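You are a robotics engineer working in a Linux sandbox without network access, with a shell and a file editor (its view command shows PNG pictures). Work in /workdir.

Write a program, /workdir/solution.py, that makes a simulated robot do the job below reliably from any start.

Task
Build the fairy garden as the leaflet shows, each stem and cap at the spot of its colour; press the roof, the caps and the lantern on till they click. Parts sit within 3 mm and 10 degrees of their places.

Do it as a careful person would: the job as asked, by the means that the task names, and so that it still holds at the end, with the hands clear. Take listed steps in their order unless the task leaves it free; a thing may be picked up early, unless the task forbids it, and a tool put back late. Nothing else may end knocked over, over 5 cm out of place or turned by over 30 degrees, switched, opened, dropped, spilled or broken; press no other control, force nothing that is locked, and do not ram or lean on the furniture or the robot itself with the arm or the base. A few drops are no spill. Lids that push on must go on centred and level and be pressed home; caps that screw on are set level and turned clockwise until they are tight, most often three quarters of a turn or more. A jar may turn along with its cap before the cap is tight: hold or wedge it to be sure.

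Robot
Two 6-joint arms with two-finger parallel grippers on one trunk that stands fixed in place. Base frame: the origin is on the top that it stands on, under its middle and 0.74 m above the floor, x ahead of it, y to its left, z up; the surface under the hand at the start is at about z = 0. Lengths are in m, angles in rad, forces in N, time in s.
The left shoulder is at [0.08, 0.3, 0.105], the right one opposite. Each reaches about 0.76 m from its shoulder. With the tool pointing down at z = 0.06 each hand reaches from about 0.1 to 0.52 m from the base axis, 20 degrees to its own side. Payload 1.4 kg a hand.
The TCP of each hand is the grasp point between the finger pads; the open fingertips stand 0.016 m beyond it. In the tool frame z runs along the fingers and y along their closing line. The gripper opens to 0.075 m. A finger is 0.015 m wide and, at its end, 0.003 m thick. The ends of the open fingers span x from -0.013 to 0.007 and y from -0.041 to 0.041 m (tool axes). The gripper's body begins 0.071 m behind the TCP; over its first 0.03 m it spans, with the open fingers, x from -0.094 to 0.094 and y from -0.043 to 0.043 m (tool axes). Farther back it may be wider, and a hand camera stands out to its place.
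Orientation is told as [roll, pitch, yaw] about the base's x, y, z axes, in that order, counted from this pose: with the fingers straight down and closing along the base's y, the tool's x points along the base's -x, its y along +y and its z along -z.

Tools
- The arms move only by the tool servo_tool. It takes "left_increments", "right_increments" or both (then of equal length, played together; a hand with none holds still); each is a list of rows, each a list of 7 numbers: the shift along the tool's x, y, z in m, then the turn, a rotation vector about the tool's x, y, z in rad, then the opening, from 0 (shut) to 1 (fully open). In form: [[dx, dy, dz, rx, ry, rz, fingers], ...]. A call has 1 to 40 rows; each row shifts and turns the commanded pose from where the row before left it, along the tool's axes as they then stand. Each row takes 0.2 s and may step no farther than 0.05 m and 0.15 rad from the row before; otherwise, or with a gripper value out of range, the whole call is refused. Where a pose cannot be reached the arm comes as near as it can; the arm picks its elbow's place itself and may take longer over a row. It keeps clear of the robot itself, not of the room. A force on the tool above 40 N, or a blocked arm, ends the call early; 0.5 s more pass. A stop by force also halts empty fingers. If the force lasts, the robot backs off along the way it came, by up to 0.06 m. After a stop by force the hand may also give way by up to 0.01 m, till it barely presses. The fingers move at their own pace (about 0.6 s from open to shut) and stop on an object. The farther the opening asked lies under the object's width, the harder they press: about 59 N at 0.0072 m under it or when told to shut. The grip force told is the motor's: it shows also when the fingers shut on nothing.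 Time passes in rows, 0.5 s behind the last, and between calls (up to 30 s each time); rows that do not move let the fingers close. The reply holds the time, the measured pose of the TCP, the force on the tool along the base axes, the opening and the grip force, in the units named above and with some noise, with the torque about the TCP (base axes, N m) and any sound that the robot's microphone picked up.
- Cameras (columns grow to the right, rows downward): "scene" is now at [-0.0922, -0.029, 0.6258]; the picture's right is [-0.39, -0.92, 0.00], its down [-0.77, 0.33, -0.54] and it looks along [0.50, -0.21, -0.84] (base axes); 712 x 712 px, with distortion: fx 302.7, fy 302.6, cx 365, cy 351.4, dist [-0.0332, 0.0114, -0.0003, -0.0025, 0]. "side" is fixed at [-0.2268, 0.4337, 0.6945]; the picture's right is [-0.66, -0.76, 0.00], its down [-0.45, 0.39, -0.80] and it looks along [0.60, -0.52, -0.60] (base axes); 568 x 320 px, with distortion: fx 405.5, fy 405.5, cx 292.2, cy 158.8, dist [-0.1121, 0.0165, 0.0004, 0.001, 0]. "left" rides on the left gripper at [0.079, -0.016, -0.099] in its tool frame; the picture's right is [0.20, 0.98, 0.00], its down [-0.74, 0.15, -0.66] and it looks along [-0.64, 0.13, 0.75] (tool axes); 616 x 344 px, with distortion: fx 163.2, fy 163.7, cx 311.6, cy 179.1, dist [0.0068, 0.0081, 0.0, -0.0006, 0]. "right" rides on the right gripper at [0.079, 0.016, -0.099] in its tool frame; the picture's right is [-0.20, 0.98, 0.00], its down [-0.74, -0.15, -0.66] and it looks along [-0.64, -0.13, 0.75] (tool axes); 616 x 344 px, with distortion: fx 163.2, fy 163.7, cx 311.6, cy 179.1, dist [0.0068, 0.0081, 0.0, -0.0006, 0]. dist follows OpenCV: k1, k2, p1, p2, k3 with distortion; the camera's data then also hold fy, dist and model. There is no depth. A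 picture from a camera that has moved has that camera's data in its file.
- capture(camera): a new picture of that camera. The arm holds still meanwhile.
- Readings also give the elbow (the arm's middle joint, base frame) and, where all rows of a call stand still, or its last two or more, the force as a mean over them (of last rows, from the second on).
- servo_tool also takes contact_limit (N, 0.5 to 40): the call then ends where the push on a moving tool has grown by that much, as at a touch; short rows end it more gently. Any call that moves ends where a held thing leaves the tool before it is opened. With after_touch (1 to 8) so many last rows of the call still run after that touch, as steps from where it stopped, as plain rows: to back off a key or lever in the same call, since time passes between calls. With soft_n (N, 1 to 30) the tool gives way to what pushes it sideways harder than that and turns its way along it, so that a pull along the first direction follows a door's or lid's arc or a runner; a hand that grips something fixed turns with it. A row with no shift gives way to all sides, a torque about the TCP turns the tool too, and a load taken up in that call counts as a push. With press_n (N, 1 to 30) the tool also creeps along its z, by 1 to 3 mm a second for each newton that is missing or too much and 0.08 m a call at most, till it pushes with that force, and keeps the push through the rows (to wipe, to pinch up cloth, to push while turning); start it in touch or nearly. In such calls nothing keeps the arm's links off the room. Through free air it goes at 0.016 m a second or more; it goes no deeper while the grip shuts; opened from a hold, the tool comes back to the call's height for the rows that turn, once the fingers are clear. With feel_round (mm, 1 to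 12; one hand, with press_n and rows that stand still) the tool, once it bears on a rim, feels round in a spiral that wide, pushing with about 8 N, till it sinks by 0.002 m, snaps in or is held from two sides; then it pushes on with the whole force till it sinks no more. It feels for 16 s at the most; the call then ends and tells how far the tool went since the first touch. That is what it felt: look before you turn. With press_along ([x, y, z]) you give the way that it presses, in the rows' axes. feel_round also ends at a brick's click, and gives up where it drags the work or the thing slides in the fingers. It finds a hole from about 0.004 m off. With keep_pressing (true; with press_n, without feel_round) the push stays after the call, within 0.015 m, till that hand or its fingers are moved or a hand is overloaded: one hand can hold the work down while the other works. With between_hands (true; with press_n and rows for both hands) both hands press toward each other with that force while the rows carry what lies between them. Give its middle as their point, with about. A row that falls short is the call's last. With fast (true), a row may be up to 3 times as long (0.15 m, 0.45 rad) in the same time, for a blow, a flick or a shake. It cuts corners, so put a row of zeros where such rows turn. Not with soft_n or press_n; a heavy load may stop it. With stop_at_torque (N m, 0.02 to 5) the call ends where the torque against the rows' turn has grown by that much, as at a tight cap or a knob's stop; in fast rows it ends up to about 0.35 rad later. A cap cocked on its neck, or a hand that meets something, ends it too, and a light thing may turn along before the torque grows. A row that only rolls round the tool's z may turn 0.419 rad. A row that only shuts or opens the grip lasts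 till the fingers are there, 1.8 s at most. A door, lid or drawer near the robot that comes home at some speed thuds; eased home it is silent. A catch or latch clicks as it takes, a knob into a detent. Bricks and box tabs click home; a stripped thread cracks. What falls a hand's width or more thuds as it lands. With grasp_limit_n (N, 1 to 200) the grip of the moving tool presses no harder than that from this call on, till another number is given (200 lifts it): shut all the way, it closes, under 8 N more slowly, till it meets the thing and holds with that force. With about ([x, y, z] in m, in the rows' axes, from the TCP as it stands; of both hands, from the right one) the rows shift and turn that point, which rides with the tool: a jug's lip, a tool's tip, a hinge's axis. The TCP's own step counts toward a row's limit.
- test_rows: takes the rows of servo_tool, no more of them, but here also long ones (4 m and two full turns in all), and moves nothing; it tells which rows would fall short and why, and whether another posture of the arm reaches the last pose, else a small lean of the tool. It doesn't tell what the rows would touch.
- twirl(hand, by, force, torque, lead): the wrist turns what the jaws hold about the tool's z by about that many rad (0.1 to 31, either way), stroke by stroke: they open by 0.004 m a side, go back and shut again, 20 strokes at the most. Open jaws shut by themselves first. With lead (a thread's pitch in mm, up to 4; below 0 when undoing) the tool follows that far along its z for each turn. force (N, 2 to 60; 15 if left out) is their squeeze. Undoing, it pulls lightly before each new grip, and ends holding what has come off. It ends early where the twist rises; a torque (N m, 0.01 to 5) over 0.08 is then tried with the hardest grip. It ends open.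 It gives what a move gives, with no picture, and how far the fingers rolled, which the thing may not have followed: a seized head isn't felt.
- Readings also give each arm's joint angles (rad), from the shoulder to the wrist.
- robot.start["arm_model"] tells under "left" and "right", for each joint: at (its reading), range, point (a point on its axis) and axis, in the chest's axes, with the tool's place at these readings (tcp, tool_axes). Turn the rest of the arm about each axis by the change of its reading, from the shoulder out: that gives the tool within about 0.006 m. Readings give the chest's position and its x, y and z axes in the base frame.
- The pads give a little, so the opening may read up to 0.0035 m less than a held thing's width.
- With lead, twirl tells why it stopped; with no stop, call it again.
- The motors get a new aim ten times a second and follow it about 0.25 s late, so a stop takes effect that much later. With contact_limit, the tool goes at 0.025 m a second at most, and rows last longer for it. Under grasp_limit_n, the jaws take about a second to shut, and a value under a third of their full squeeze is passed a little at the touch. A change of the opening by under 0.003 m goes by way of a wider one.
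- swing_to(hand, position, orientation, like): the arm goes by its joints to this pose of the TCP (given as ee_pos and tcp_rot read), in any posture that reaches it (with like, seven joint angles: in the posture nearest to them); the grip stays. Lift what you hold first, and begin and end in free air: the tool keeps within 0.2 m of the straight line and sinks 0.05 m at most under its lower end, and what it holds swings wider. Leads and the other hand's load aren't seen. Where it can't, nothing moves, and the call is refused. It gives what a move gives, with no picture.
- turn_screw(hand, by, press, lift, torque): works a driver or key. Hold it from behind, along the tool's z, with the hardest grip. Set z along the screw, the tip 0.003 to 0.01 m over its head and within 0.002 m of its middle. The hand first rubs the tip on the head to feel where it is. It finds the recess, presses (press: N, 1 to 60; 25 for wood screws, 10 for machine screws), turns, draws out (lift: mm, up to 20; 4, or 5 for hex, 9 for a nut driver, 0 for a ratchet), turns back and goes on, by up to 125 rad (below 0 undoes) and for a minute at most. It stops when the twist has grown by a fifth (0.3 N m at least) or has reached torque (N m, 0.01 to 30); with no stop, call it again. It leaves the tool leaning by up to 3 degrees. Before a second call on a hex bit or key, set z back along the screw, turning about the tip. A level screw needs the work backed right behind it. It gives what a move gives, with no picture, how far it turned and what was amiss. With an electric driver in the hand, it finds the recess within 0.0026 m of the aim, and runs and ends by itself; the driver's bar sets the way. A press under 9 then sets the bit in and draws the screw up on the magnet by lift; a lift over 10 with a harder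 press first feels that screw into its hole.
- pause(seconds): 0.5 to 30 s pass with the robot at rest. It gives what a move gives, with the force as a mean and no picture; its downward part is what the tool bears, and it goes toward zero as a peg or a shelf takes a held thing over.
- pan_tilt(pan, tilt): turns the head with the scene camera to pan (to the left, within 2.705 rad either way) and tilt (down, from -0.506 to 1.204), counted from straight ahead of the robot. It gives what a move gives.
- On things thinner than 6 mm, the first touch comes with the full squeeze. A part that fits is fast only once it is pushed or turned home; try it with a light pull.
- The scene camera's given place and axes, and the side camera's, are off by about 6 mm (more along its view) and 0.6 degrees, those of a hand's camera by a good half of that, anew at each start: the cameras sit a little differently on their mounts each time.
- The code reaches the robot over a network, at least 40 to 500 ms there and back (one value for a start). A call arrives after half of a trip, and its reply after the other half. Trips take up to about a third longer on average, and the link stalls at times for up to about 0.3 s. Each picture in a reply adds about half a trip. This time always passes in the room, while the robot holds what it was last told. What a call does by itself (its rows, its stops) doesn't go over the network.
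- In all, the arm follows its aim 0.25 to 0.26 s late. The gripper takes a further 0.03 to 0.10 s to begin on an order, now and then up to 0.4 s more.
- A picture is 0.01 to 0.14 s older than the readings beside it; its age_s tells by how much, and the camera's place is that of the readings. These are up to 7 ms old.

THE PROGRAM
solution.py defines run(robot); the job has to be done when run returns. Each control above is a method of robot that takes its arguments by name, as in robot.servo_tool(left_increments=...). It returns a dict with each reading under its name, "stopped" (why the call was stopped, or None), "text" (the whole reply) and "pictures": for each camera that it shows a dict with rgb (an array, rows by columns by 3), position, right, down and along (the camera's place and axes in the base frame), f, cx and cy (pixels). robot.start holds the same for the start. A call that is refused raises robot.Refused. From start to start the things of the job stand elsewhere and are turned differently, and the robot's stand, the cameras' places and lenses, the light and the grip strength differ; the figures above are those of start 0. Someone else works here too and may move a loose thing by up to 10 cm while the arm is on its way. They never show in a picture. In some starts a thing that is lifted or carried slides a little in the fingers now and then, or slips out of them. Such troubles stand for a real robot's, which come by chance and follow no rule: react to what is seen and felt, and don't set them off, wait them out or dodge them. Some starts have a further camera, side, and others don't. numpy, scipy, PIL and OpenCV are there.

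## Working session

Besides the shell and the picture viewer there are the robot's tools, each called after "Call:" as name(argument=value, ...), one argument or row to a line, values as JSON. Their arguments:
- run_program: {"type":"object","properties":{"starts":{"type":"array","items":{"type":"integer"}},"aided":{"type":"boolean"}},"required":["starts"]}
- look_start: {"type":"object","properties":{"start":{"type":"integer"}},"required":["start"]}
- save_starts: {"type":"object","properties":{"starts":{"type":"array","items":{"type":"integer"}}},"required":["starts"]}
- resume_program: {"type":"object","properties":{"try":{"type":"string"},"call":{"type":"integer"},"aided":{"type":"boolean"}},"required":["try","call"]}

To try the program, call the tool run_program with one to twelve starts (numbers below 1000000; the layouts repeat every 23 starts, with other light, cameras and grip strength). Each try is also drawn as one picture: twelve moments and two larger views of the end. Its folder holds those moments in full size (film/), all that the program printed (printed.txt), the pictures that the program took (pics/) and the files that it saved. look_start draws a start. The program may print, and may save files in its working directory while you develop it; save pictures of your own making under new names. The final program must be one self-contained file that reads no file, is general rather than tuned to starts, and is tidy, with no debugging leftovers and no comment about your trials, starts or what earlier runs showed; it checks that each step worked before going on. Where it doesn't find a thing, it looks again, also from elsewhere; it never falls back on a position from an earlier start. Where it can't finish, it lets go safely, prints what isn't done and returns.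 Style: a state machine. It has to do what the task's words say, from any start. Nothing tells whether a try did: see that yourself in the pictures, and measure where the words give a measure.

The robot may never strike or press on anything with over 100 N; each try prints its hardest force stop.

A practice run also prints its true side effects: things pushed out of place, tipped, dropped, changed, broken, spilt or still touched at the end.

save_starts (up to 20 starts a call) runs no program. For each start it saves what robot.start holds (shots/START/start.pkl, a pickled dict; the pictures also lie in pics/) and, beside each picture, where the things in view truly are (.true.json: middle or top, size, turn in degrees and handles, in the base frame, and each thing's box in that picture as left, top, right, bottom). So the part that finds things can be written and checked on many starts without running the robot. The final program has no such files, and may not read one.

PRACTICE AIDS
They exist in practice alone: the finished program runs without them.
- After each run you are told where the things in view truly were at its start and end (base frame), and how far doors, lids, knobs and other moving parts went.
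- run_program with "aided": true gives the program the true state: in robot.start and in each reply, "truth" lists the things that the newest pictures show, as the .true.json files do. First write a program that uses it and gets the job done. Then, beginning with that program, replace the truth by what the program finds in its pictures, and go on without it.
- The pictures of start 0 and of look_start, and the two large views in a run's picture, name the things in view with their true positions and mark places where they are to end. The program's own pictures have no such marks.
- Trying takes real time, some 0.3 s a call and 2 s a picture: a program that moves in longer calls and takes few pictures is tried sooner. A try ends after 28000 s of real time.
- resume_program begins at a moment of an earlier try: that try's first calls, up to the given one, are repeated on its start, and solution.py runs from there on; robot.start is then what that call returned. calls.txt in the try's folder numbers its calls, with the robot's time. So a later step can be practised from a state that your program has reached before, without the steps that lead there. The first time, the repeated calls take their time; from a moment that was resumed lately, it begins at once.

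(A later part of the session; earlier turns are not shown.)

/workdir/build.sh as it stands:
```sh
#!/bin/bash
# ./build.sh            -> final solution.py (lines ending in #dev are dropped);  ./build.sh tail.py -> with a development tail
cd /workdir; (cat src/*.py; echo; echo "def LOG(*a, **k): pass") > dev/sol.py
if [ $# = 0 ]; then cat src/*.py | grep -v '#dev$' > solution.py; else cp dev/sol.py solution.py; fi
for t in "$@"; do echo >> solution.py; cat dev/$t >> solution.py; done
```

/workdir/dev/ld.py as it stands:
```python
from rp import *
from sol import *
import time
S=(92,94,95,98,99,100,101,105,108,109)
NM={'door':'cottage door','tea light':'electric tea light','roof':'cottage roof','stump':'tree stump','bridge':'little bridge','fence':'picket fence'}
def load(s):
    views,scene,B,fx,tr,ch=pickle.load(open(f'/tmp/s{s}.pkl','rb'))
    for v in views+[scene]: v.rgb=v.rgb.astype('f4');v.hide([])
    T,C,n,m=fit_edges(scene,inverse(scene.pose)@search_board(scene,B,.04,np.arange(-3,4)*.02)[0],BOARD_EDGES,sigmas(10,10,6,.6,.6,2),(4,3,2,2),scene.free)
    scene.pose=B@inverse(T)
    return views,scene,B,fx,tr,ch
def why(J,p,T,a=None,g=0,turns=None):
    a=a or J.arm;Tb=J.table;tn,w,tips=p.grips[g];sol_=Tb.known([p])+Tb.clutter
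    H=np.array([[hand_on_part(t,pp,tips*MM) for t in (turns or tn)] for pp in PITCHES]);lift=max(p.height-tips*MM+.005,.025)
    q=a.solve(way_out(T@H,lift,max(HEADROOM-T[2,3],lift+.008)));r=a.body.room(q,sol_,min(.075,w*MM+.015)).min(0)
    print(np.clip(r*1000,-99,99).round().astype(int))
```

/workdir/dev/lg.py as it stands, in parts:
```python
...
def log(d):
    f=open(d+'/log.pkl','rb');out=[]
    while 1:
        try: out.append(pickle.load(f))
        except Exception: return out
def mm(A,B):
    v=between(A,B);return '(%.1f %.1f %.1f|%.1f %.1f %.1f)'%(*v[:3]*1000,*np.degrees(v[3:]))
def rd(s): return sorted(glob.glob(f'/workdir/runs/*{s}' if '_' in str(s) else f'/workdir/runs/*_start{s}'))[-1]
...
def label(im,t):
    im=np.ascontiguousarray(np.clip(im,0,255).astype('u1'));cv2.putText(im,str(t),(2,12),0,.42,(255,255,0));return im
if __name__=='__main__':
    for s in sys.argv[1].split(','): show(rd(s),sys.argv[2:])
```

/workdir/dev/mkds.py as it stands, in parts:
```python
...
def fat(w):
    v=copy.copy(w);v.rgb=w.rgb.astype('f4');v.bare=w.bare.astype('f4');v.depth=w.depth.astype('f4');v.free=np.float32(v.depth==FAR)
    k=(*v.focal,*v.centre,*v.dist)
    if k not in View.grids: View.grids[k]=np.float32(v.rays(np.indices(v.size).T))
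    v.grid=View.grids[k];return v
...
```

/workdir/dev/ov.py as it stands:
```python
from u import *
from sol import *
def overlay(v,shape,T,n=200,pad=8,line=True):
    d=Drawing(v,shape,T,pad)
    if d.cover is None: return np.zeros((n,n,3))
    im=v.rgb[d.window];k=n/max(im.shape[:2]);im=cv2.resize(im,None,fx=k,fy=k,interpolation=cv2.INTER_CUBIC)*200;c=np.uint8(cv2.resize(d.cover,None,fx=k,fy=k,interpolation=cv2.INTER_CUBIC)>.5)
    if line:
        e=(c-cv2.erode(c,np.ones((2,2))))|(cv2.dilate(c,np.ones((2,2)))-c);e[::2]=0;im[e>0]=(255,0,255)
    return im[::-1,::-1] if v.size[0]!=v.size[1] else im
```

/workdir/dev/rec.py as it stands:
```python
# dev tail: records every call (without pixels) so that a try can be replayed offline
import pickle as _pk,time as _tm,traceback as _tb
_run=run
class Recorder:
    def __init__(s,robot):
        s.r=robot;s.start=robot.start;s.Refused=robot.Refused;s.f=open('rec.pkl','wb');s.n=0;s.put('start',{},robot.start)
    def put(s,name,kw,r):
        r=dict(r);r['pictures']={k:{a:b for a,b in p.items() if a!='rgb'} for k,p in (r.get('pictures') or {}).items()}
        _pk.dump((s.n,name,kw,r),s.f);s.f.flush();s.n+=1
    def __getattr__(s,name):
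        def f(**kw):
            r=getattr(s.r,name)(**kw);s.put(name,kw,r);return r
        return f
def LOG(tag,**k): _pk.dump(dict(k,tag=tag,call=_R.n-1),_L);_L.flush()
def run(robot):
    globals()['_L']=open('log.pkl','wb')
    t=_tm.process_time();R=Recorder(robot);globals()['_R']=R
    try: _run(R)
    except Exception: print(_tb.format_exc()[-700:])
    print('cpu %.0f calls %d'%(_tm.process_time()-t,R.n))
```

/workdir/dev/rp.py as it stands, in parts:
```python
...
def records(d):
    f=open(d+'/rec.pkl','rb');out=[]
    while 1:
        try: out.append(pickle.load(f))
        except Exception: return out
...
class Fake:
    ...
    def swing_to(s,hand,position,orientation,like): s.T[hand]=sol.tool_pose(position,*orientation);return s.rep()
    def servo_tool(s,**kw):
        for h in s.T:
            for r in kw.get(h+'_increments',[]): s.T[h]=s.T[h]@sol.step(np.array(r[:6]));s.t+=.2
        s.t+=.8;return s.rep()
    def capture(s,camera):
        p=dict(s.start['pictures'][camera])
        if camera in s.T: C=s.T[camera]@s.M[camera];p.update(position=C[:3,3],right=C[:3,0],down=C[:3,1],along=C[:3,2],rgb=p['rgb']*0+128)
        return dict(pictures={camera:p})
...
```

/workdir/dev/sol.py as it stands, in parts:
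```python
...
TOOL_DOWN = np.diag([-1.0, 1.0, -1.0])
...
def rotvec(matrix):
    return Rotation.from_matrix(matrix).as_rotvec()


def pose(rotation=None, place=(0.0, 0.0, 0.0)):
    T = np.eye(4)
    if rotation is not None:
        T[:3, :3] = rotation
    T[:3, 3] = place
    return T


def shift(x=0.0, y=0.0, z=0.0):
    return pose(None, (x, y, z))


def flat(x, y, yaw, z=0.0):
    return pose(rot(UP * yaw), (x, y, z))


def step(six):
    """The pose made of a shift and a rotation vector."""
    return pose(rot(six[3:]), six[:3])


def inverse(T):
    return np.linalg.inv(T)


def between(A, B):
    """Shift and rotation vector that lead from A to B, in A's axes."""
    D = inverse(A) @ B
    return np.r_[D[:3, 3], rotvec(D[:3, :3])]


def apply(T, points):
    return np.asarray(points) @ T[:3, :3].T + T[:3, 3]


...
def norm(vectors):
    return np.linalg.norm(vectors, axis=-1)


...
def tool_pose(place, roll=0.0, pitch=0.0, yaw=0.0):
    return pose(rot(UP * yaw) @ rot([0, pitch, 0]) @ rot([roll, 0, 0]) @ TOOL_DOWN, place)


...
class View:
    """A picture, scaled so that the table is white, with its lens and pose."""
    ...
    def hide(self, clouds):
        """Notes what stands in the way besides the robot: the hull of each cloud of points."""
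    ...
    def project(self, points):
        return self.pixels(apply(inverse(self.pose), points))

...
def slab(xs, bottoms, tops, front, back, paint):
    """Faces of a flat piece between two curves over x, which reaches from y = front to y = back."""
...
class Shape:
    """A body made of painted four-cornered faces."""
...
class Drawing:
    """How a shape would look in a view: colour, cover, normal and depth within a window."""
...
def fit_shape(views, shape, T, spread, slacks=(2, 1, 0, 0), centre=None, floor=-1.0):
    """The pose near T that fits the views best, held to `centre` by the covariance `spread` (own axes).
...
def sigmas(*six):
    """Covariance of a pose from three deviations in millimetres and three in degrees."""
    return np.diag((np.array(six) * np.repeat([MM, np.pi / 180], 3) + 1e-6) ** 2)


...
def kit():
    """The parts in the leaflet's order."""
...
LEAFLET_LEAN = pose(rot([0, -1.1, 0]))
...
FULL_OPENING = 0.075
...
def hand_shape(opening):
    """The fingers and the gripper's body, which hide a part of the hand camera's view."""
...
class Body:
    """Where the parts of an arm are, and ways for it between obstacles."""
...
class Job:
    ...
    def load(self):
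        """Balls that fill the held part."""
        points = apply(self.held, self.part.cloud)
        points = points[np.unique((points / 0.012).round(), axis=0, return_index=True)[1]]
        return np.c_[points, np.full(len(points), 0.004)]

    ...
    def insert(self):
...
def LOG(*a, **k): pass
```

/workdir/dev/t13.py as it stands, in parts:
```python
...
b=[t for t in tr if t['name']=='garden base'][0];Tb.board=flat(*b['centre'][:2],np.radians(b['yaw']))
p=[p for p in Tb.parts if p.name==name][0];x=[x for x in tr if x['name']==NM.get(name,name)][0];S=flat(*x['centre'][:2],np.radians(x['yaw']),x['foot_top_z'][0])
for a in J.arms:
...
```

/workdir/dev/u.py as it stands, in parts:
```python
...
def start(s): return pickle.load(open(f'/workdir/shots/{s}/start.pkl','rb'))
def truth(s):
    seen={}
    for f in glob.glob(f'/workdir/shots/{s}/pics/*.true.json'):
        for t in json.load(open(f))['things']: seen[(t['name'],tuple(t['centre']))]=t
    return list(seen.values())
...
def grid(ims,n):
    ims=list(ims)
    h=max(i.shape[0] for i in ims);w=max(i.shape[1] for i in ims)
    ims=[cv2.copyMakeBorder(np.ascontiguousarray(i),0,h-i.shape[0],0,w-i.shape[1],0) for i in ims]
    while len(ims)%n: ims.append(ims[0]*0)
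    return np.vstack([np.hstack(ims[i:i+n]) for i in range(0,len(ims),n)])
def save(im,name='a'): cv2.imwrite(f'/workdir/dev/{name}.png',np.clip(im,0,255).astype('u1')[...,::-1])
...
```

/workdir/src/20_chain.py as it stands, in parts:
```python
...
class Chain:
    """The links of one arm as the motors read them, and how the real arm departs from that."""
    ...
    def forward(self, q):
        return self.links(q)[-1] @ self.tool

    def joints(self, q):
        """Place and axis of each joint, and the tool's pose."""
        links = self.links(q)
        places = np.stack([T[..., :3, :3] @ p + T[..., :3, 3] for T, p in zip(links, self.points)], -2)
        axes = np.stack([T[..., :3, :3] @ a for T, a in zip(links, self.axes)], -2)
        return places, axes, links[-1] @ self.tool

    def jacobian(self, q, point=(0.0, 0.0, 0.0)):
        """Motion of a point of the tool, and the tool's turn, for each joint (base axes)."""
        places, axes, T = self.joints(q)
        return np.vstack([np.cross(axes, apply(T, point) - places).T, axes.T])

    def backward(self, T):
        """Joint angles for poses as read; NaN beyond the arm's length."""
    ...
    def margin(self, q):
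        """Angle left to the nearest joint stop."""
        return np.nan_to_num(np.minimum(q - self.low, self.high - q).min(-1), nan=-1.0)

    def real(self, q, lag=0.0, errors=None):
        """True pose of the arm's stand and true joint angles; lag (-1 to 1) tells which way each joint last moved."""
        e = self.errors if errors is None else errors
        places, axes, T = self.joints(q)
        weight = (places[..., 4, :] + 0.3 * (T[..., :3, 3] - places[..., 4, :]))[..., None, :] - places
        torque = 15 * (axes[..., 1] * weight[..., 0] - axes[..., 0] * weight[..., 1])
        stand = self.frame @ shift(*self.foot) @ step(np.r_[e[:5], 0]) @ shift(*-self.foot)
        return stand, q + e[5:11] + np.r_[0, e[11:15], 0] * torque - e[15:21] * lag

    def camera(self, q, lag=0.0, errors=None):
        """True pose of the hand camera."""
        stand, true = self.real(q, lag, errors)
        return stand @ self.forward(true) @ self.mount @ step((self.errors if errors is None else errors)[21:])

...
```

```bash
cd /workdir/dev; export OMP_NUM_THREADS=1 OPENBLAS_NUM_THREADS=1; cat > t30.py <<'E'
from lg import *
print(sorted({x['name'] for s in range(23) for x in truth(s)}))
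for s in range(0,23,2):
    t=[x for x in truth(s) if x['name'] in('picket fence','cottage door')]
    T=flat(*t[0]['centre'][:2],np.radians(t[0]['yaw']))
    print(s,t[0]['centre'],[(x['name'][-5:],*(apply(inverse(T),x['centre'])[:2]*1000).round().astype(int).tolist(),x['yaw']-t[0]['yaw']) for x in t])
for s in (0,3,5):
    print([(x['name'],x['centre'],x['size'],x['yaw']) for x in truth(s) if 'leaf' in x['name'] or 'tray' in x['name']])
rec=records(rd('014_start11'))
for n,nm,kw,r in rec[825:846]:
    print(n,nm,r.get('right_ee_pos'),r.get('right_opening'),[(x['name'],x['centre'],x['tilt']) for x in r.get('truth') or [] if nm=='capture' and 'short' in x['name']])
print([ (e['call'],e['state'],e['name']) for e in log(rd('014_start11')) if e['tag']=='state' and 815<e['call']<850])
E
python t30.py
```

```text
['chimney pot', 'cottage door', 'cottage roof', 'electric tea light', 'garden base', 'lamp post', 'little bridge', 'lower storey', 'medium stem', 'picket fence', 'short stem', 'tall stem', 'toadstool cap', 'tree stump', 'upper storey']
0 [0.213, 0.12, 0.025] [(' door', 0, 0, 0.0), ('fence', 1, 41, 0.0), ('fence', 0, 80, 0.0), ('fence', 0, 121, 0.0)]
2 [0.227, -0.044, 0.025] [(' door', 0, 0, 0.0), ('fence', -1, 40, 0.0), ('fence', -1, 80, 0.0), ('fence', -1, 120, 0.0)]
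4 [0.205, 0.01, 0.025] [(' door', 0, 0, 0.0), ('fence', 0, 39, 0.0), ('fence', 0, 79, 0.0), ('fence', 1, 119, 0.0)]
6 [0.196, 0.212, 0.025] [(' door', 0, 0, 0.0), ('fence', 0, 40, 0.0), ('fence', 0, 80, 0.0), ('fence', 0, 120, 0.0)]
8 [0.135, 0.047, 0.025] [(' door', 0, 0, 0.0), ('fence', 0, 40, 0.0), ('fence', 0, 80, 0.0), ('fence', 0, 120, 0.0)]
10 [0.211, 0.0, 0.025] [(' door', 0, 0, 0.0), ('fence', 1, 40, 0.0), ('fence', 1, 80, 0.0), ('fence', 0, 120, 0.0)]
12 [0.108, 0.006, 0.025] [(' door', 0, 0, 0.0), ('fence', 0, 40, 0.0), ('fence', 0, 80, 0.0), ('fence', 0, 120, 0.0)]
14 [0.224, 0.124, 0.025] [(' door', 0, 0, 0.0), ('fence', 0, 40, 0.0), ('fence', 0, 80, 0.0), ('fence', 0, 120, 0.0)]
16 [0.107, 0.025, 0.025] [(' door', 0, 0, 0.0), ('fence', 0, 40, 0.0), ('fence', 0, 80, 0.0), ('fence', 0, 120, 0.0)]
18 [0.17, -0.097, 0.025] [(' door', 0, 0, 0.0), ('fence', 1, 40, 0.0), ('fence', 0, 80, 0.0), ('fence', 0, 120, 0.0)]
20 [0.201, 0.005, 0.025] [(' door', 0, 0, 0.0), ('fence', 0, 40, 0.0), ('fence', -1, 80, 0.0), ('fence', 0, 120, 0.0)]
22 [0.226, 0.008, 0.025] [(' door', 0, 0, 0.0), ('fence', 0, 40, 0.0), ('fence', 0, 80, 0.0), ('fence', 0, 120, 0.0)]
[]
[]
[]
825 servo_tool [0.4748, -0.6646, 0.0463] 0.0366 []
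826 servo_tool [0.479, -0.6689, 0.0563] 0.0366 []
827 servo_tool [0.4728, -0.6627, 0.0457] 0.0366 []
828 servo_tool [0.4763, -0.6663, 0.0503] 0.0366 []
829 servo_tool [0.4739, -0.6656, 0.0501] 0.0366 []
830 servo_tool [0.4745, -0.6661, 0.0516] 0.0124 []
831 capture None None [('short stem', [0.49, -0.65, 0.016], 1)]
832 servo_tool [0.4765, -0.6664, 0.0877] 0.0124 []
833 servo_tool [0.4403, -0.6664, 0.1259] 0.0124 []
834 servo_tool [0.2366, -0.4373, 0.1338] 0.0124 []
835 capture None None [('short stem', [0.247, -0.434, 0.098], 1)]
836 servo_tool [0.2517, -0.4536, 0.0977] 0.0124 []
837 capture None None [('short stem', [0.262, -0.448, 0.062], 0)]
838 servo_tool [0.2526, -0.4554, 0.0868] 0.0124 []
839 capture None None [('short stem', [0.264, -0.45, 0.051], 0)]
840 servo_tool [0.2526, -0.4566, 0.0818] 0.0124 []
841 servo_tool [0.2748, -0.4187, 0.0815] 0.0 []
842 swing_to [0.2757, -0.4186, 0.0871] 0.0 []
843 servo_tool [0.2758, -0.4187, 0.1075] 0.0 []
844 servo_tool [0.2571, -0.4057, 0.1396] 0.0 []
845 servo_tool [0.205, -0.2997, 0.1224] 0.0 []
[(816, 'approach', 'short stem'), (818, 'grasp', 'short stem'), (833, 'carry', 'short stem'), (838, 'insert', 'short stem'), (841, 'recover', 'short stem'), (846, 'choose', 'short stem'), (846, 'approach', 'lantern'), (848, 'approach', 'lantern')]
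```

View /workdir/start0/pics/000_side.png

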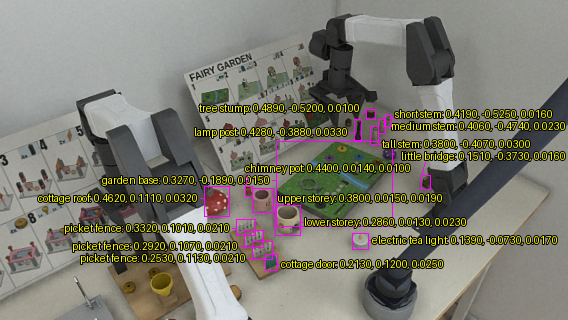

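```bash
cd /workdir/dev; export OMP_NUM_THREADS=1 OPENBLAS_NUM_THREADS=1; cat > t30.py <<'E'
from lg import *
np.set_printoptions(precision=1)
for e in log(rd('014_start11')):
    if 834<e['call']<842:
        if e['tag']=='sight': print(e['call'],'sight',None if e['board'] is None else mm(e['old'],e['board']))
        if e['tag']=='pulse': print(e['call'],e['gap']*1000,e['wanted']*1000,e['pulse']*1000,e['got']*1000)
for s in ('1','4','11','19','92','94'):
    L=log(rd('014_start'+s));P=[e for e in L if e['tag']=='pulse'];S=[e for e in L if e['tag']=='sight']
    print(s,'none',sum(e['board'] is None for e in S),'of',len(S),'jumps',[(e['call'],mm(e['old'],e['board'])) for e in S if e['board'] is not None and norm(between(e['old'],e['board'])[:3])>.004][:4])
    for i in range(0,len(P),len(P)//4+1): print('   ',P[i]['call'],np.max([abs(e['pulse'])-abs(e['wanted']) for e in P[i:i+30]],0)*1000,np.median([norm(e['gap']) for e in P[i:i+30]])*1000)
E
python t30.py
```

```text
835 sight (-0.5 -0.4 0.2|0.0 -0.0 0.1)
837 sight (1.4 -0.0 0.2|-0.0 0.0 -0.2)
839 sight (-0.1 -0.0 0.3|0.0 -0.1 0.1)
840 [ 0.3 -1.1 -0.8  0.   0.  -0. ] [ -2.8   0.   23.4 -23.9   0.    0. ] [-10.6   0.   67.3 -72.4   0.    0. ] [ -4.1  -1.1  25.1 -30.9  -0.2  -0.9]
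1 none 0 of 345 jumps [(490, '(-0.1 0.0 -6.0|-1.1 -0.6 0.1)'), (495, '(-4.7 10.0 -0.5|-0.1 -0.1 -0.2)'), (971, '(-5.0 6.0 -0.3|-0.0 -0.0 -0.3)'), (1015, '(0.2 -3.3 -4.3|-0.5 0.0 -0.0)')]
    41 [13.3 25.5 26.4 21.2 20.2  0. ] 0.7369640122213371
    395 [ 22.1  52.9 119.3  43.8  19.9  20.6] 2.111771424294645
    761 [ 32.5  47.  114.1  30.4  23.7  23.7] 0.8493377560864647
    1102 [87.  37.2 41.6 25.8 20.2 25.9] 1.2521141396370565
4 none 0 of 359 jumps [(630, '(-0.2 -0.0 -7.0|-1.1 0.1 0.1)'), (635, '(-0.7 9.8 -0.4|-0.1 0.0 -0.3)'), (919, '(1.8 -3.8 -3.8|-0.7 -0.4 0.1)'), (924, '(-2.0 4.2 -0.2|-0.1 0.1 -0.1)')]
    41 [16.9 26.3 27.9 21.5 21.5 18.8] 0.903427023439743
    334 [18.5 30.  23.6 34.8 24.9 20.3] 0.9755590629918647
    701 [27.2 30.  24.1 22.9 27.  26.5] 1.586706381880121
    1160 [33.  32.  24.8 23.9 23.6 15.1] 1.5391953514616572
11 none 0 of 216 jumps [(886, '(1.2 -5.0 -2.5|-0.5 0.1 0.1)'), (891, '(-1.2 5.3 0.4|-0.0 0.1 -0.0)')]
    41 [27.6 25.6 25.2 25.6 20.   0. ] 1.0590541093185166
    279 [89.2 24.8 23.4 30.  22.1 39.7] 1.5239448826946271
    512 [260.3  39.5  35.1  48.8  32.2  55.4] 2.6743227977250954
    765 [294.5  43.8  43.9  48.4  23.1  43.5] 3.285327815614686
19 none 0 of 335 jumps [(756, '(5.0 -4.7 -6.3|-0.5 -0.5 -0.1)'), (761, '(-5.9 5.5 -0.3|-0.1 0.1 0.0)'), (1371, '(-0.0 0.0 -7.7|-1.6 -0.1 0.1)'), (1376, '(0.3 9.4 0.4|0.0 -0.0 -0.3)')]
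    41 [13.1 24.1 28.6 18.5 20.7 19.9] 1.2448450641147861
    374 [30.9 21.4 23.  20.5 25.6 28.8] 1.3638460101200316
    744 [91.5 30.2 26.7 23.5 37.5 56.8] 2.1300184401635187
    1082 [396.4  50.8  54.9  35.4  82.5  82.5] 4.917441775851697
92 none 0 of 522 jumps [(1508, '(1.2 -3.7 -4.5|-0.7 -0.4 -0.0)'), (1513, '(-2.5 3.9 -0.4|-0.0 0.1 0.1)'), (1564, '(0.7 -3.7 -3.0|-0.8 0.3 -0.0)'), (1569, '(-0.6 4.2 0.3|0.0 0.0 0.0)')]
    39 [13.5 33.3 27.6 19.4 20.5 19.5] 1.102633873955585
    562 [ 9.5 40.6 53.9 29.9 20.5 23.3] 1.1757673897681287
    1055 [ 16.5  65.8 423.4  34.6  26.9  16.4] 3.5483308194758636
    1582 [270.7  74.9 652.7  25.8  36.2  21.9] 3.563839403474774
94 none 0 of 198 jumps [(269, '(1.8 -4.9 -3.5|-1.2 -0.2 -0.1)'), (274, '(-1.8 4.7 -0.4|-0.0 -0.0 0.2)'), (758, '(-1.6 -3.0 -2.4|-0.8 0.4 0.0)')]
    41 [15.7 24.  21.8 21.7 20.2 20. ] 1.033428230210168
    280 [17.6 27.5 28.9 28.3 17.  21.4] 1.2384715750600708
    459 [22.3 28.9 34.9 31.  21.2 28.1] 0.9654223886907971
    637 [21.2 30.3 31.1 30.5 20.4 28.7] 1.093252605908522
```

```bash
cd /workdir/dev; export OMP_NUM_THREADS=1 OPENBLAS_NUM_THREADS=1; cat > t30.py <<'E'
from lg import *
ims=[]
for k in range(23):
    st=start(k);v=View(st['pictures']['scene']);tr=truth(k);im=np.ascontiguousarray(st['pictures']['scene']['rgb'])
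    r=[t for t in tr if t['name']=='cottage roof'][0]['centre'];b=[t for t in tr if t['name']=='garden base'][0]['centre']
    T=shift(.47,r[1]+.065)@LEAFLET_LEAN
    cv2.polylines(im,[np.int32(v.project(apply(T,[(0,.3,0),(0,0,0),(.3,0,0)])))],False,(255,0,255),1)
    ims.append(label(cv2.resize(im[40:480,0:560],None,fx=.5,fy=.5,interpolation=cv2.INTER_AREA),f'{k} r{r[0]:.2f},{r[1]:.2f} b{b[0]:.2f},{b[1]:.2f}'))
save(grid(ims,6))
E
python t30.py
```

```text
(no output)
```

View /workdir/dev/a.png

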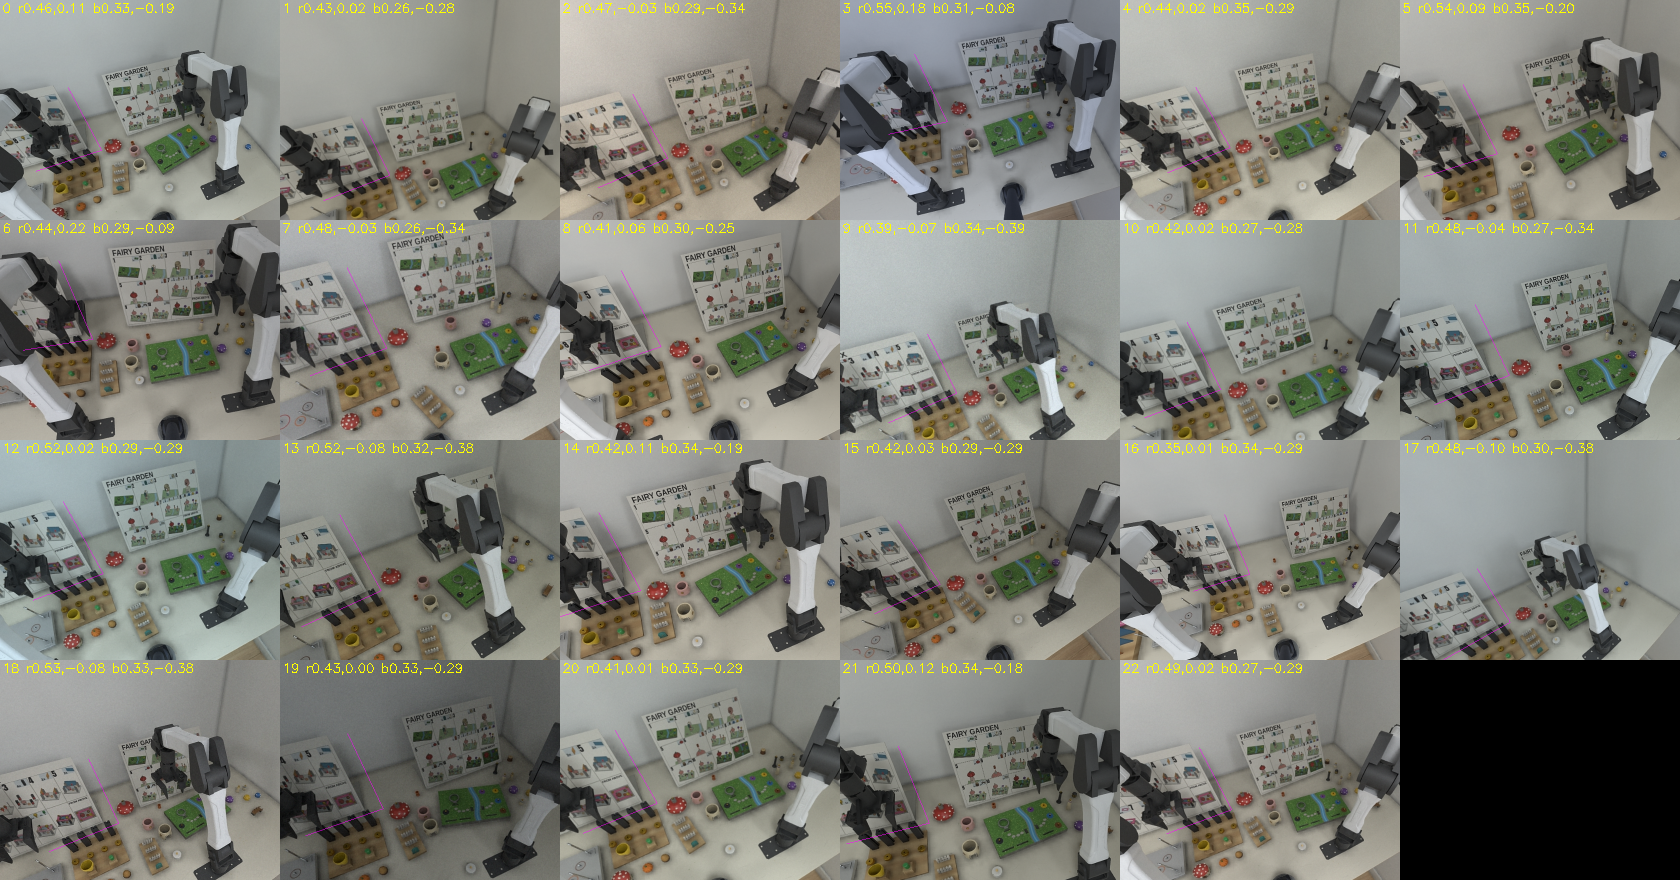

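```bash
cd /workdir/dev; export OMP_NUM_THREADS=1 OPENBLAS_NUM_THREADS=1; cat > mv.py <<'E'
from lg import *
def moves(d):
    last={};out=[]
    for n,nm,kw,r in records(d):
        T=r.get('truth') or []
        if nm not in('capture','start'): continue
        for x in T:
            if x['name'] in('picket fence','toadstool cap'): continue
            if x['name'] in last:
                m,y=last[x['name']];g=norm(np.subtract(x['centre'],y['centre']))
                if g>.004 and max(x['foot_top_z'][0],y['foot_top_z'][0])<.007: out.append(f"{x['name']} {m}-{n} {g*1000:.0f}mm yaw{x['yaw']-y['yaw']:.0f} tilt{x['tilt']}")
            last[x['name']]=n,x
    return out
if __name__=='__main__':
    for d in sorted(glob.glob(f'../runs/{sys.argv[1]}_*')): print(d[8:],moves(d)[:14])
E
python mv.py 012; python mv.py 014
```

```text
012_start100 []
012_start101 []
012_start105 []
012_start108 []
012_start109 []
012_start92 []
012_start94 []
012_start95 []
012_start98 []
012_start99 []
014_start1 ['upper storey 357-368 86mm yaw4 tilt0', 'chimney pot 506-516 105mm yaw39 tilt0']
014_start11 ['chimney pot 631-643 19mm yaw-26 tilt0', 'chimney pot 651-661 21mm yaw2 tilt0', 'tall stem 756-768 44mm yaw89 tilt94', 'medium stem 777-788 70mm yaw76 tilt95', 'short stem 797-810 28mm yaw31 tilt0', 'tall stem 850-860 8mm yaw28 tilt94', 'short stem 995-1005 14mm yaw149 tilt99']
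014_start19 ['medium stem 1123-1136 5mm yaw0 tilt0', 'garden base 1257-1269 55mm yaw10 tilt0', 'chimney pot 1257-1269 40mm yaw-5 tilt0', 'cottage roof 1542-1546 15mm yaw15 tilt128', 'cottage roof 1552-1560 57mm yaw63 tilt128']
014_start4 ['electric tea light 1072-1086 5mm yaw4 tilt10']
014_start92 ['electric tea light 718-725 34mm yaw-2 tilt0', 'cottage door 718-725 9mm yaw3 tilt90', 'lamp post 725-736 4mm yaw-2 tilt0', 'short stem 1327-1340 23mm yaw7 tilt0', 'short stem 1348-1361 30mm yaw-3 tilt0', 'tree stump 1571-1584 6mm yaw-2 tilt1', 'lamp post 1612-1622 18mm yaw12 tilt95']
014_start94 ['tree stump 815-825 492mm yaw80 tilt95']
```

```bash
cd /workdir; cp -r src /tmp/src_v1; python - <<'E'
s=open('src/20_chain.py').read()
s=s.replace('''    def real(self, q, lag=0.0, errors=None):
        """True pose of the arm's stand and true joint angles; lag (-1 to 1) tells which way each joint last moved."""
        e = self.errors if errors is None else errors
        places, axes, T = self.joints(q)
        weight = (places[..., 4, :] + 0.3 * (T[..., :3, 3] - places[..., 4, :]))[..., None, :] - places
        torque = 15 * (axes[..., 1] * weight[..., 0] - axes[..., 0] * weight[..., 1])
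        stand = self.frame @ shift(*self.foot) @ step(np.r_[e[:5], 0]) @ shift(*-self.foot)
        return stand, q + e[5:11] + np.r_[0, e[11:15], 0] * torque - e[15:21] * lag
''','''    def burden(self, q):
        """About the torque that the arm's weight puts on each joint."""
        places, axes, T = self.joints(q)
        levers = (places[..., 4, :] + 0.3 * (T[..., :3, 3] - places[..., 4, :]))[..., None, :] - places
        return 15 * (axes[..., 1] * levers[..., 0] - axes[..., 0] * levers[..., 1])

    def real(self, q, lag=0.0, errors=None):
        """True pose of the arm's stand and true joint angles; lag (-1 to 1) tells which way each joint last moved."""
        e = self.errors if errors is None else errors
        stand = self.frame @ shift(*self.foot) @ step(np.r_[e[:5], 0]) @ shift(*-self.foot)
        return stand, q + e[5:11] + np.r_[0, e[11:15], 0] * self.burden(q) - e[15:21] * lag
''')
open('src/20_chain.py','w').write(s)
E
cat > src/50_arm.py <<'E'


# ---------------------------------------------------------------- moving a soft arm

class Trouble(Exception):
    """A step didn't work out."""


def leeway(aside, up, tilt, turn):
    """Turns a pose's offset into shares of what is allowed, which is given in millimetres and degrees."""
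    return np.diag(np.diag(sigmas(aside, aside, up, tilt, tilt, turn)) ** -0.5)


class Arm:
    """Drives one arm by joint angles, making up for the friction in its joints."""

    # How far a joint trails its aim: by itself, for each N m that it bears, and after a brisk move.
    FRICTION = np.array([[7, 2, 9, 8, 11, 13], [0, 3.7, 2, 3.4, 0, 0], [0, 0, 2, 8, 6, 5]]) / 1000
    DROOP = np.array([0, 2.3, 3.4, 0, 0, 0]) / 1000
    RUN_UP = np.array([8, 10, 11, 12, 12, 12]) / 1000
    SCATTER = np.array([1, 1, 1.3, 1, 0.7, 1]) / 1000
    STIFFNESS = np.array([80, 80, 80, 10, 10, 10])
    PLAY = 0.0015

    def __init__(self, robot, side):
        self.robot, self.side = robot, side
        self.chain = Chain(side, robot.start["arm_model"][side]["range"])
        self.body = Body(self.chain)
        self.q, self.lag, self.clicked = None, np.zeros(6), False
        self.read(robot.start)
        self.aim, self.grip = None, FULL_OPENING
        self.trim = np.zeros((2, 6))
        self.lens = View(robot.start["pictures"][side])
        self.white = self.lens.white
        self.chain.mount = inverse(self.chain.forward(self.q)) @ self.lens.told
        self.hand = inverse(self.chain.mount)
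        self.mark_hand(self.lens)
        self.sightings, self.calibrated = [], False

    def read(self, reply):
        """Takes in a reply; the joint angles are sharpened by the finer reading of the tool's pose."""
        q = np.delete(reply[self.side + "_joint angles"], 2)
        told = tool_pose(reply[self.side + "_ee_pos"], *reply[self.side + "_tcp_rot"])
        T = self.chain.forward(q)
        weights = np.array([6, 6, 6, 1, 1, 1])
        gap = np.r_[told[:3, 3] - T[:3, 3], rotvec(told[:3, :3] @ T[:3, :3].T)] * weights
        J = self.chain.jacobian(q) * weights[:, None]
        q += np.linalg.solve(J.T @ J + np.eye(6), J.T @ gap)
        if self.q is not None:
            self.lag = np.where(abs(q - self.q) > 1.5 * self.PLAY, np.sign(q - self.q), self.lag)
        self.q, self.opening = q, reply[self.side + "_opening"]
        self.clicked |= "snap" in str(reply.get("heard"))
        self.force = np.array(reply[self.side + "_contact_force"])  #dev

    def tool(self, q=None):
        """Where the fingers truly are, now or at the joint angles q."""
        return (self.chain.camera(self.q, self.lag) if q is None else self.chain.camera(q)) @ self.hand

    def solve(self, T):
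        """Joint angles that truly bring the fingers to T (one pose or many); NaN out of reach."""
        q = self.chain.backward(T)
        for _ in range(3):
            known = np.nan_to_num(q)
            q = self.chain.backward(T @ inverse(self.tool(known)) @ self.chain.forward(known)) + 0 * q[..., 1:2]
        return q

    def anchor(self):
        """Gives the arm a known aim where it stands, since rows count from the last aim."""
        q = np.clip(self.q - self.DROOP, self.chain.low + 0.03, self.chain.high - 0.03)
        self.aim = self.chain.forward(q)
        angles = Rotation.from_matrix(self.aim[:3, :3] @ TOOL_DOWN).as_euler("xyz")
        try:
            self.read(self.robot.swing_to(hand=self.side, position=self.aim[:3, 3].tolist(), orientation=angles.tolist(),
                                          like=np.insert(q, 2, 0).tolist()))
        except self.robot.Refused:
            self.aim = self.chain.forward(self.q)

    def rows(self, aims):
        """The rows that lead through joint aims, rounded as the robot rounds them, and the pose at which they end."""
        if self.aim is None:
            self.anchor()
        rows, last = [], self.aim
        for q in aims:
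            T = self.chain.forward(np.clip(q - self.DROOP, self.chain.low + 0.01, self.chain.high - 0.01))
            whole = between(last, T)
            for left in range(int(max(norm(whole[:3]) / 0.049, norm(whole[3:]) / 0.148)) + 1, 0, -1):
                row = (between(last, T) / left).round(4)
                rows.append(row.tolist() + [self.grip / FULL_OPENING])
                last = last @ step(row)
        return rows, last

    def send(self, aims):
        """Runs through joint aims; raises Trouble where the robot stops the arm."""
        rows, self.aim = self.rows(aims)
        for first in range(0, len(rows), 40):
            reply = self.robot.servo_tool(**{self.side + "_increments": rows[first:first + 40]})
            self.read(reply)
            if reply["stopped"] or "out of reach" in reply["text"]:
                self.aim = None
                if reply["stopped"]:
                    raise Trouble(reply["stopped"])
                break

    def accepts(self, path):
        """Whether the robot would let the arm run through these joint angles."""
        poses = [self.rows([])[1], *self.chain.forward(np.array(path))]
        rows = [between(a, b).tolist() + [self.grip / FULL_OPENING] for a, b in zip(poses, poses[1:])]
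        return "fall short" not in self.robot.test_rows(**{self.side + "_increments": rows})["text"]

    def drag(self, q, pace=1.0):
        """How far the joints trail their aims when they come up to q by steps of `pace`."""
        alone, by_load, by_pace = self.FRICTION
        return alone + by_load * abs(self.chain.burden(q)) + by_pace * np.minimum(abs(pace) / 0.02, 1)

    def follow(self, path):
        """Runs through joint angles, each joint's aim leading it by its friction."""
        aims, last, lead = [], self.q, np.zeros(6)
        for q in path:
            lead = np.clip(lead + (q - last) / 0.003, -1, 1)
            aims.append(q + lead * self.drag(q, q - last))
            last = q
        self.send(aims + [aims[-1], aims[-1], last])
        self.lag = np.where(abs(lead) == 1, lead, self.lag)
        LOG("follow", e=self.q - last, lead=lead, q=last)  #dev
        if norm(between(self.chain.forward(last), self.chain.forward(self.q))[:3]) > 0.014:
            raise Trouble("the arm was held up")

    def line(self, T, pace=0.015, start=None):
        """Joint angles along the straight way to T."""
        start = self.tool(self.q) if start is None else start
        whole = between(start, T)
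        count = int(max(norm(whole[:3]) / pace, norm(whole[3:]) / 0.12)) + 1
        path = self.solve(np.array([start @ step(whole * (i + 1) / count) for i in range(count)]))
        if self.chain.margin(path).min() < 0:
            raise Trouble("out of reach")
        return list(path)

    def sweep(self, start, goal):
        """Joint angles along the straight way in joint space."""
        tools = self.chain.forward(np.linspace(start, goal, 9))
        steps = np.array([between(a, b) for a, b in zip(tools, tools[1:])])
        count = int(8 * max(norm(steps[:, :3]).max() / 0.04, norm(steps[:, 3:]).max() / 0.13)) + 1
        return list(np.linspace(start, goal, count + 1)[1:])

    def arc(self, point):
        """How a point of the tool moves while the shoulder alone lowers it by one unit, and the shoulder's turn for that."""
        way = self.chain.jacobian(self.q, point)[:3, 1]
        return way / -way[2], np.eye(6)[1] / -way[2]

    def dip(self, depth, point):
        """Lowers the tool softly by the shoulder alone, while friction holds the other joints."""
        turn = self.arc(point)[1]
        aims = [self.q + turn * each + np.sign(turn) * self.drag(self.q) for each in np.linspace(0.002, depth, 5)]
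        self.send(aims + aims[-1:])

    def push(self, force, point):
        """Presses a point of the tool straight down."""
        aim = self.q - force * self.chain.jacobian(self.q, point)[2] / self.STIFFNESS
        self.send([(self.q + aim) / 2, aim, aim])

    def relax(self):
        self.send([self.q, self.q])

    def settle(self, T, weights, point=(0.0, 0.0, 0.0), rounds=4):
        """Nudges a few joints at a time, each with a run-up from above, till a point of the tool is where T puts it.

        Returns the share of the leeway by which it is still off.
        """
        for left in range(rounds, -1, -1):
            now = self.tool()
            gap = weights @ np.r_[apply(T, point) - apply(now, point), rotvec(T[:3, :3] @ now[:3, :3].T)]
            if abs(gap).max() < 1 or not left:
                return abs(gap).max()
            J = self.chain.jacobian(self.q, point)
            choices = np.indices([2] * 6).reshape(6, -1).T[1:]
            effects = weights @ J * choices[:, None]
            turns = np.linalg.pinv(effects) @ gap
            rests = abs(gap - (effects @ turns[..., None])[..., 0])
            best = np.argmin((0.3 * rests ** 2 + 8 * np.maximum(rests - 0.7, 0) ** 2 + effects ** 2 @ self.SCATTER ** 2).sum(1))
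            way = choices[best] * np.where(J[2] > 0.01, -1, 1)
            goal = self.q + turns[best] + choices[best] * (way - self.lag) * self.chain.errors[15:21]
            index, drag = ((way > 0).astype(int), np.arange(6)), self.drag(self.q)
            back, ahead = goal - way * (drag + self.RUN_UP), goal + way * (drag + self.trim[index])
            before = self.q  #dev
            self.send([back, back, ahead, ahead, ahead, goal])
            self.lag = np.where(way, way, self.lag)
            LOG("nudge", gap=gap, way=way, wanted=goal - before, e=self.q - goal, trim=self.trim[index], q=goal)  #dev
            self.trim[index] = np.clip(self.trim[index] + 0.4 * way * (goal - self.q), -0.007, 0.007)

    def set_grip(self, opening):
        self.grip = float(opening)
        self.send([self.q] * 5)

    def picture(self):
        """A new view of the hand camera, with what the hand hides marked in it."""
        view = View(self.robot.capture(camera=self.side)["pictures"][self.side], self.white)
        self.white = view.white
        view.q, view.lag = self.chain.backward(view.told @ inverse(self.chain.mount)), self.lag
        view.pose = self.chain.camera(view.q, view.lag)
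        self.mark_hand(view)
        return view

    def mark_hand(self, view):
        hand = Drawing(view, hand_shape(self.opening), view.pose @ self.hand, 3, fine=1)
        view.bare[hand.window] = cv2.erode(hand.depth, np.ones((5, 5)))
        view.hide([])
E
cd dev; python - <<'E'
from lg import *
rec=records(rd('014_start94'))
for (n,nm,kw,r),(n2,nm2,kw2,r2),(n3,nm3,kw3,r3) in list(zip(rec,rec[1:],rec[3:]))[30:330]:
    if nm2=='servo_tool' and not np.any(np.array(kw2['right_increments'])[:,:6]): print(n2,kw2['right_increments'][0][6],r.get('clock'),r2['clock'],r2['right_opening'],r3.get('right_opening'),r2['right_grasp_force'])
print(rec[0][3].keys())
E
grep -h "fall short\|would" ../runs/*/printed.txt | cut -c1-330 | sort | uniq | head -5; grep -h -i "reach" ../runs/011*/printed.txt | cut -c1-300 | head -3; cat probe.py | head -30
```

```text
43 0.0 94.4 96.0 0.023 0.023 50.8
73 0.6106666666666667 135.4 137.0 0.0461 0.0461 0.0
85 0.0 156.5 158.1 0.0323 0.0323 50.7
113 0.7466666666666667 193.9 195.6 0.0563 0.0563 0.0
121 0.0 208.7 210.3 0.0533 0.0533 50.6
148 1.0 245.7 247.5 0.075 0.075 0.1
157 0.0 261.9 263.5 0.0483 0.0483 50.9
185 0.9333333333333335 298.6 300.2 0.0704 0.0704 0.1
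197 0.0 318.7 320.5 0.0179 0.0179 51.2
271 0.5386666666666666 414.3 415.9 0.041 0.041 0.1
285 0.0 437.6 439.3 0.0154 0.0154 51.3
dict_keys(['stopped', 'text', 'clock', 'left_ee_pos', 'left_tcp_rot', 'left_contact_force', 'left_moment', 'left_opening', 'left_grasp_force', 'left_joint angles', 'left_elbow', 'right_ee_pos', 'right_tcp_rot', 'right_contact_force', 'right_moment', 'right_opening', 'right_grasp_force', 'right_joint angles', 'right_elbow', 'chest position', 'chest axes', 'head pan, tilt', 'truth', 'pictures', 'arm_model'])
{'stopped': None, 'right hand would fall short': "row 4, 5, 6 (row 4: the arm would meet the robot's body; short by 0.013 m and 0.087 rad; no clear posture reaches the last pose from here; it does with the tool turned by [-0.401, 0.279, 0.157] rad about the base axes)", 'truth': [{'name': 'garden base', 'centre': [0.335, -0.39, 
{'stopped': None, 'right hand would fall short': "row 6 (row 6: the arm would meet the robot's body; short by 0.026 m and 0.035 rad; no clear posture reaches the last pose from here; it does with the tool turned by [0.175, 0.192, -0.07] rad about the base axes)", 'truth': [{'name': 'garden base', 'centre': [0.319, -0.384, 0.015]
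{'stopped': None, 'right hand would fall short': "row 6 (row 6: the arm would meet the robot's body; short by 0.026 m and 0.035 rad; no clear posture reaches the last pose from here; it does with the tool turned by [0.175, 0.192, -0.07] rad about the base axes)", 'truth': [{'name': 'garden base', 'c
{'stopped': None, 'right hand would fall short': "row 4, 5, 6 (row 4: the arm would meet the robot's body; short by 0.013 m and 0.087 rad; no clear posture reaches the last pose from here; it does with the tool turned by [-0.401, 0.279, 0.157] rad about the base axes)", 'truth': [{'name': 'garden ba
import pickle
def run(robot):
    R=Arm(robot,'right');L=Arm(robot,'left')
    L.follow(L.sweep(L.solve(tool_pose([.37,.29,.2],0,-.5,0))));L.follow(L.sweep(L.solve(tool_pose([.2,.5,.2],0,-.4,.96))))
    R.follow(R.sweep(R.solve(tool_pose([.28,-.3,.15],0,0,0))))
    rng=np.random.default_rng(int(abs(robot.start['right_contact_force'][0])*1000+robot.start['pictures']['scene']['f']*10));out=[]
    while len(out)<330:
        p=[rng.uniform(.04,.28),rng.uniform(-.48,.12),rng.choice([.02,.045,.08,.13])]
        if min(np.hypot(p[0]-.06,p[1]+.3),np.hypot(p[0],p[1]))>.2: continue
        T=tool_pose(p,0,rng.uniform(-.6,.7),rng.uniform(-3.14,3.14));q=R.chain.backward(T)
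        if q is None or R.chain.margin(q)<.03: continue
        rows=[];A=R.aim
        for k in np.linspace(0,1,7)[1:]:
            N=R.chain.forward(R.q+(q-R.q)*k);rows.append(between(A,N).tolist()+[.6]);A=N
        r=robot.test_rows(right_increments=rows);out.append((q,r['text']))
        if len(out)==1: print({k:v for k,v in r.items() if k!='text'})
    pickle.dump(out,open('log.pkl','wb'))
```

```bash
cd /workdir; export OMP_NUM_THREADS=1 OPENBLAS_NUM_THREADS=1; cat >> src/36_kit.py <<'E'


def rack_shape():
    block = slab(np.linspace(-73, 73, 9), 0, 13, -34, 34, "rack")
    return Shape([(apply(flat(0, 0, np.pi / 2), corners), paint) for corners, paint in block])
E
./build.sh rec.py; cd dev; cat > t31.py <<'E'
from mkds import *
P={p.name:p for p in kit()};ims=[];sh=rack_shape()
for f in sorted(glob.glob('/tmp/ds_*')):
    rec=records(rd(f[8:-4]));d=[x for x in rec[0][3]['truth'] if x['name']=='cottage door'][0]
    R=flat(*d['centre'][:2],np.radians(d['yaw']))@shift(y=.06)
    for e in pickle.load(open(f,'rb')):
        if e['name'] not in('door','fence'): continue
        v=fat(e['above']);v.hide([])
        T,q,C=fit_shape([v],sh,R@flat(.004,-.004,.03),sigmas(8,8,0,0,0,6),(5,3,2,1))
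        T,q,C=fit_shape([v],sh,T,sigmas(8,8,0,0,0,6),(1,1,0,0))
        print(f[17:-4],e['name'],mm(R,T),'q%.2f'%q,mm(T,e['G']['old']),mm(T,e['G']['T']))
        ims.append(label(overlay(v,sh,T,270,25),f[17:-4]))
save(grid(ims,6))
E
python t31.py
```

```text
1 door (-1.0 1.3 -0.0|-0.0 -0.0 -0.5) q0.24 (-0.2 -61.5 5.0|0.0 -0.0 6.1) (-0.2 -62.1 5.0|0.0 -0.0 6.2)
1 fence (-0.2 1.8 -0.0|-0.0 -0.0 1.0) q0.52 (-0.5 18.4 5.0|0.0 0.0 -0.2) (-2.8 17.6 5.0|-0.0 -0.0 -1.4)
1 fence (-3.4 -0.4 -0.0|-0.0 -0.0 2.3) q0.51 (-0.7 -17.3 5.0|0.0 0.0 -0.0) (-2.3 -17.9 5.0|-0.0 -0.0 -0.4)
1 fence (-0.9 3.6 -0.0|0.0 0.0 -0.7) q0.30 (4.9 63.9 5.0|-0.0 -0.0 2.9) (2.5 62.6 5.0|0.0 -0.0 3.4)
11 door (-0.1 -0.9 -0.0|-0.0 -0.0 0.7) q0.32 (0.1 -60.9 5.0|0.0 -0.0 6.1) (0.6 -60.5 5.0|-0.0 0.0 6.5)
11 fence (1.9 -1.8 -0.0|-0.0 -0.0 1.7) q0.44 (0.2 -20.6 5.0|0.0 0.0 -0.0) (0.6 -20.6 5.0|-0.0 0.0 -3.7)
19 door (-0.7 1.4 -0.0|-0.0 -0.0 -0.9) q0.32 (-0.1 -60.9 5.0|0.0 -0.0 4.0) (0.4 -61.2 5.0|-0.0 0.0 4.1)
19 fence (1.1 2.0 -0.0|-0.0 -0.0 -0.3) q0.49 (-0.8 -20.9 5.0|0.0 0.0 -0.3) (-3.7 -21.7 5.0|-0.0 -0.0 -1.4)
19 fence (-2.5 2.1 -0.0|0.0 -0.0 -2.2) q0.43 (0.5 21.8 5.0|-0.0 0.0 -0.8) (-0.2 21.1 5.0|-0.0 -0.0 -1.4)
19 fence (-1.4 5.0 -0.0|-0.0 -0.0 15.5) q0.03 (-0.5 30.9 5.0|0.0 0.0 -54.9) (-0.8 30.2 5.0|0.0 -0.0 -55.4)
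19 fence (2.5 -28.5 -0.0|-0.0 0.0 11.9) q0.13 (1.7 107.9 5.0|0.0 -0.0 -6.8) (1.8 108.5 5.0|-0.0 0.0 -7.7)
4 door (2.0 -1.0 -0.0|-0.0 -0.0 -0.3) q0.29 (-0.2 -61.8 5.0|0.0 -0.0 10.8) (-0.2 -60.9 5.0|-0.0 0.0 10.9)
4 fence (3.7 0.4 -0.0|0.0 -0.0 0.5) q0.55 (-3.4 18.6 5.0|-0.0 0.0 -0.4) (-2.1 18.3 5.0|0.0 0.0 -0.4)
4 fence (3.9 0.9 -0.0|0.0 -0.0 0.1) q0.52 (-1.0 57.8 5.0|-0.0 0.0 -1.0) (-2.0 57.6 5.0|-0.0 -0.0 -1.0)
4 fence (3.5 -0.8 -0.0|-0.0 -0.0 -0.3) q0.58 (-1.3 -20.8 5.0|0.0 0.0 0.2) (-2.0 -20.7 5.0|-0.0 -0.0 1.3)
92 door (-0.1 0.1 -0.0|-0.0 0.0 -0.2) q0.32 (0.2 -61.3 5.0|0.0 -0.0 7.5) (0.4 -60.7 5.0|-0.0 0.0 7.4)
92 fence (0.2 -1.2 -0.0|-0.0 -0.0 0.2) q0.51 (13.1 -79.4 5.0|0.0 0.0 1.8) (14.1 -79.9 5.0|0.0 0.0 1.7)
92 fence (0.6 -1.2 -0.0|-0.0 0.0 0.3) q0.52 (-1.1 -20.1 5.0|0.0 -0.0 0.1) (-3.5 -20.8 5.0|-0.0 -0.0 -1.0)
92 fence (-4.4 0.2 -0.0|0.0 -0.0 -0.8) q0.49 (0.1 23.6 5.0|-0.0 0.0 0.6) (-0.8 24.3 5.0|-0.1 -0.0 0.7)
94 door (1.1 -1.1 -0.0|-0.0 0.0 0.8) q0.29 (0.1 -61.0 5.0|0.0 -0.0 5.7) (0.8 -59.9 5.0|-0.0 0.0 5.9)
94 fence (2.6 -1.9 -0.0|-0.0 -0.0 1.9) q0.49 (5.8 -79.4 5.0|0.0 0.0 -0.4) (7.0 -79.6 5.0|0.0 0.0 0.9)
94 fence (2.9 -0.7 -0.0|-0.0 -0.0 1.9) q0.49 (7.7 -79.7 5.0|0.0 0.0 -0.9) (9.2 -80.9 5.0|0.0 0.0 0.0)
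94 fence (1.8 -1.1 -0.0|-0.0 0.0 1.9) q0.55 (-1.2 19.2 5.0|0.0 -0.0 -0.3) (-2.5 19.4 5.0|-0.0 -0.0 0.4)
94 fence (2.9 -1.3 -0.0|-0.0 0.0 1.9) q0.54 (-1.5 -20.2 5.0|0.0 -0.0 -0.5) (-3.6 -19.9 5.0|-0.0 -0.0 -0.4)
```

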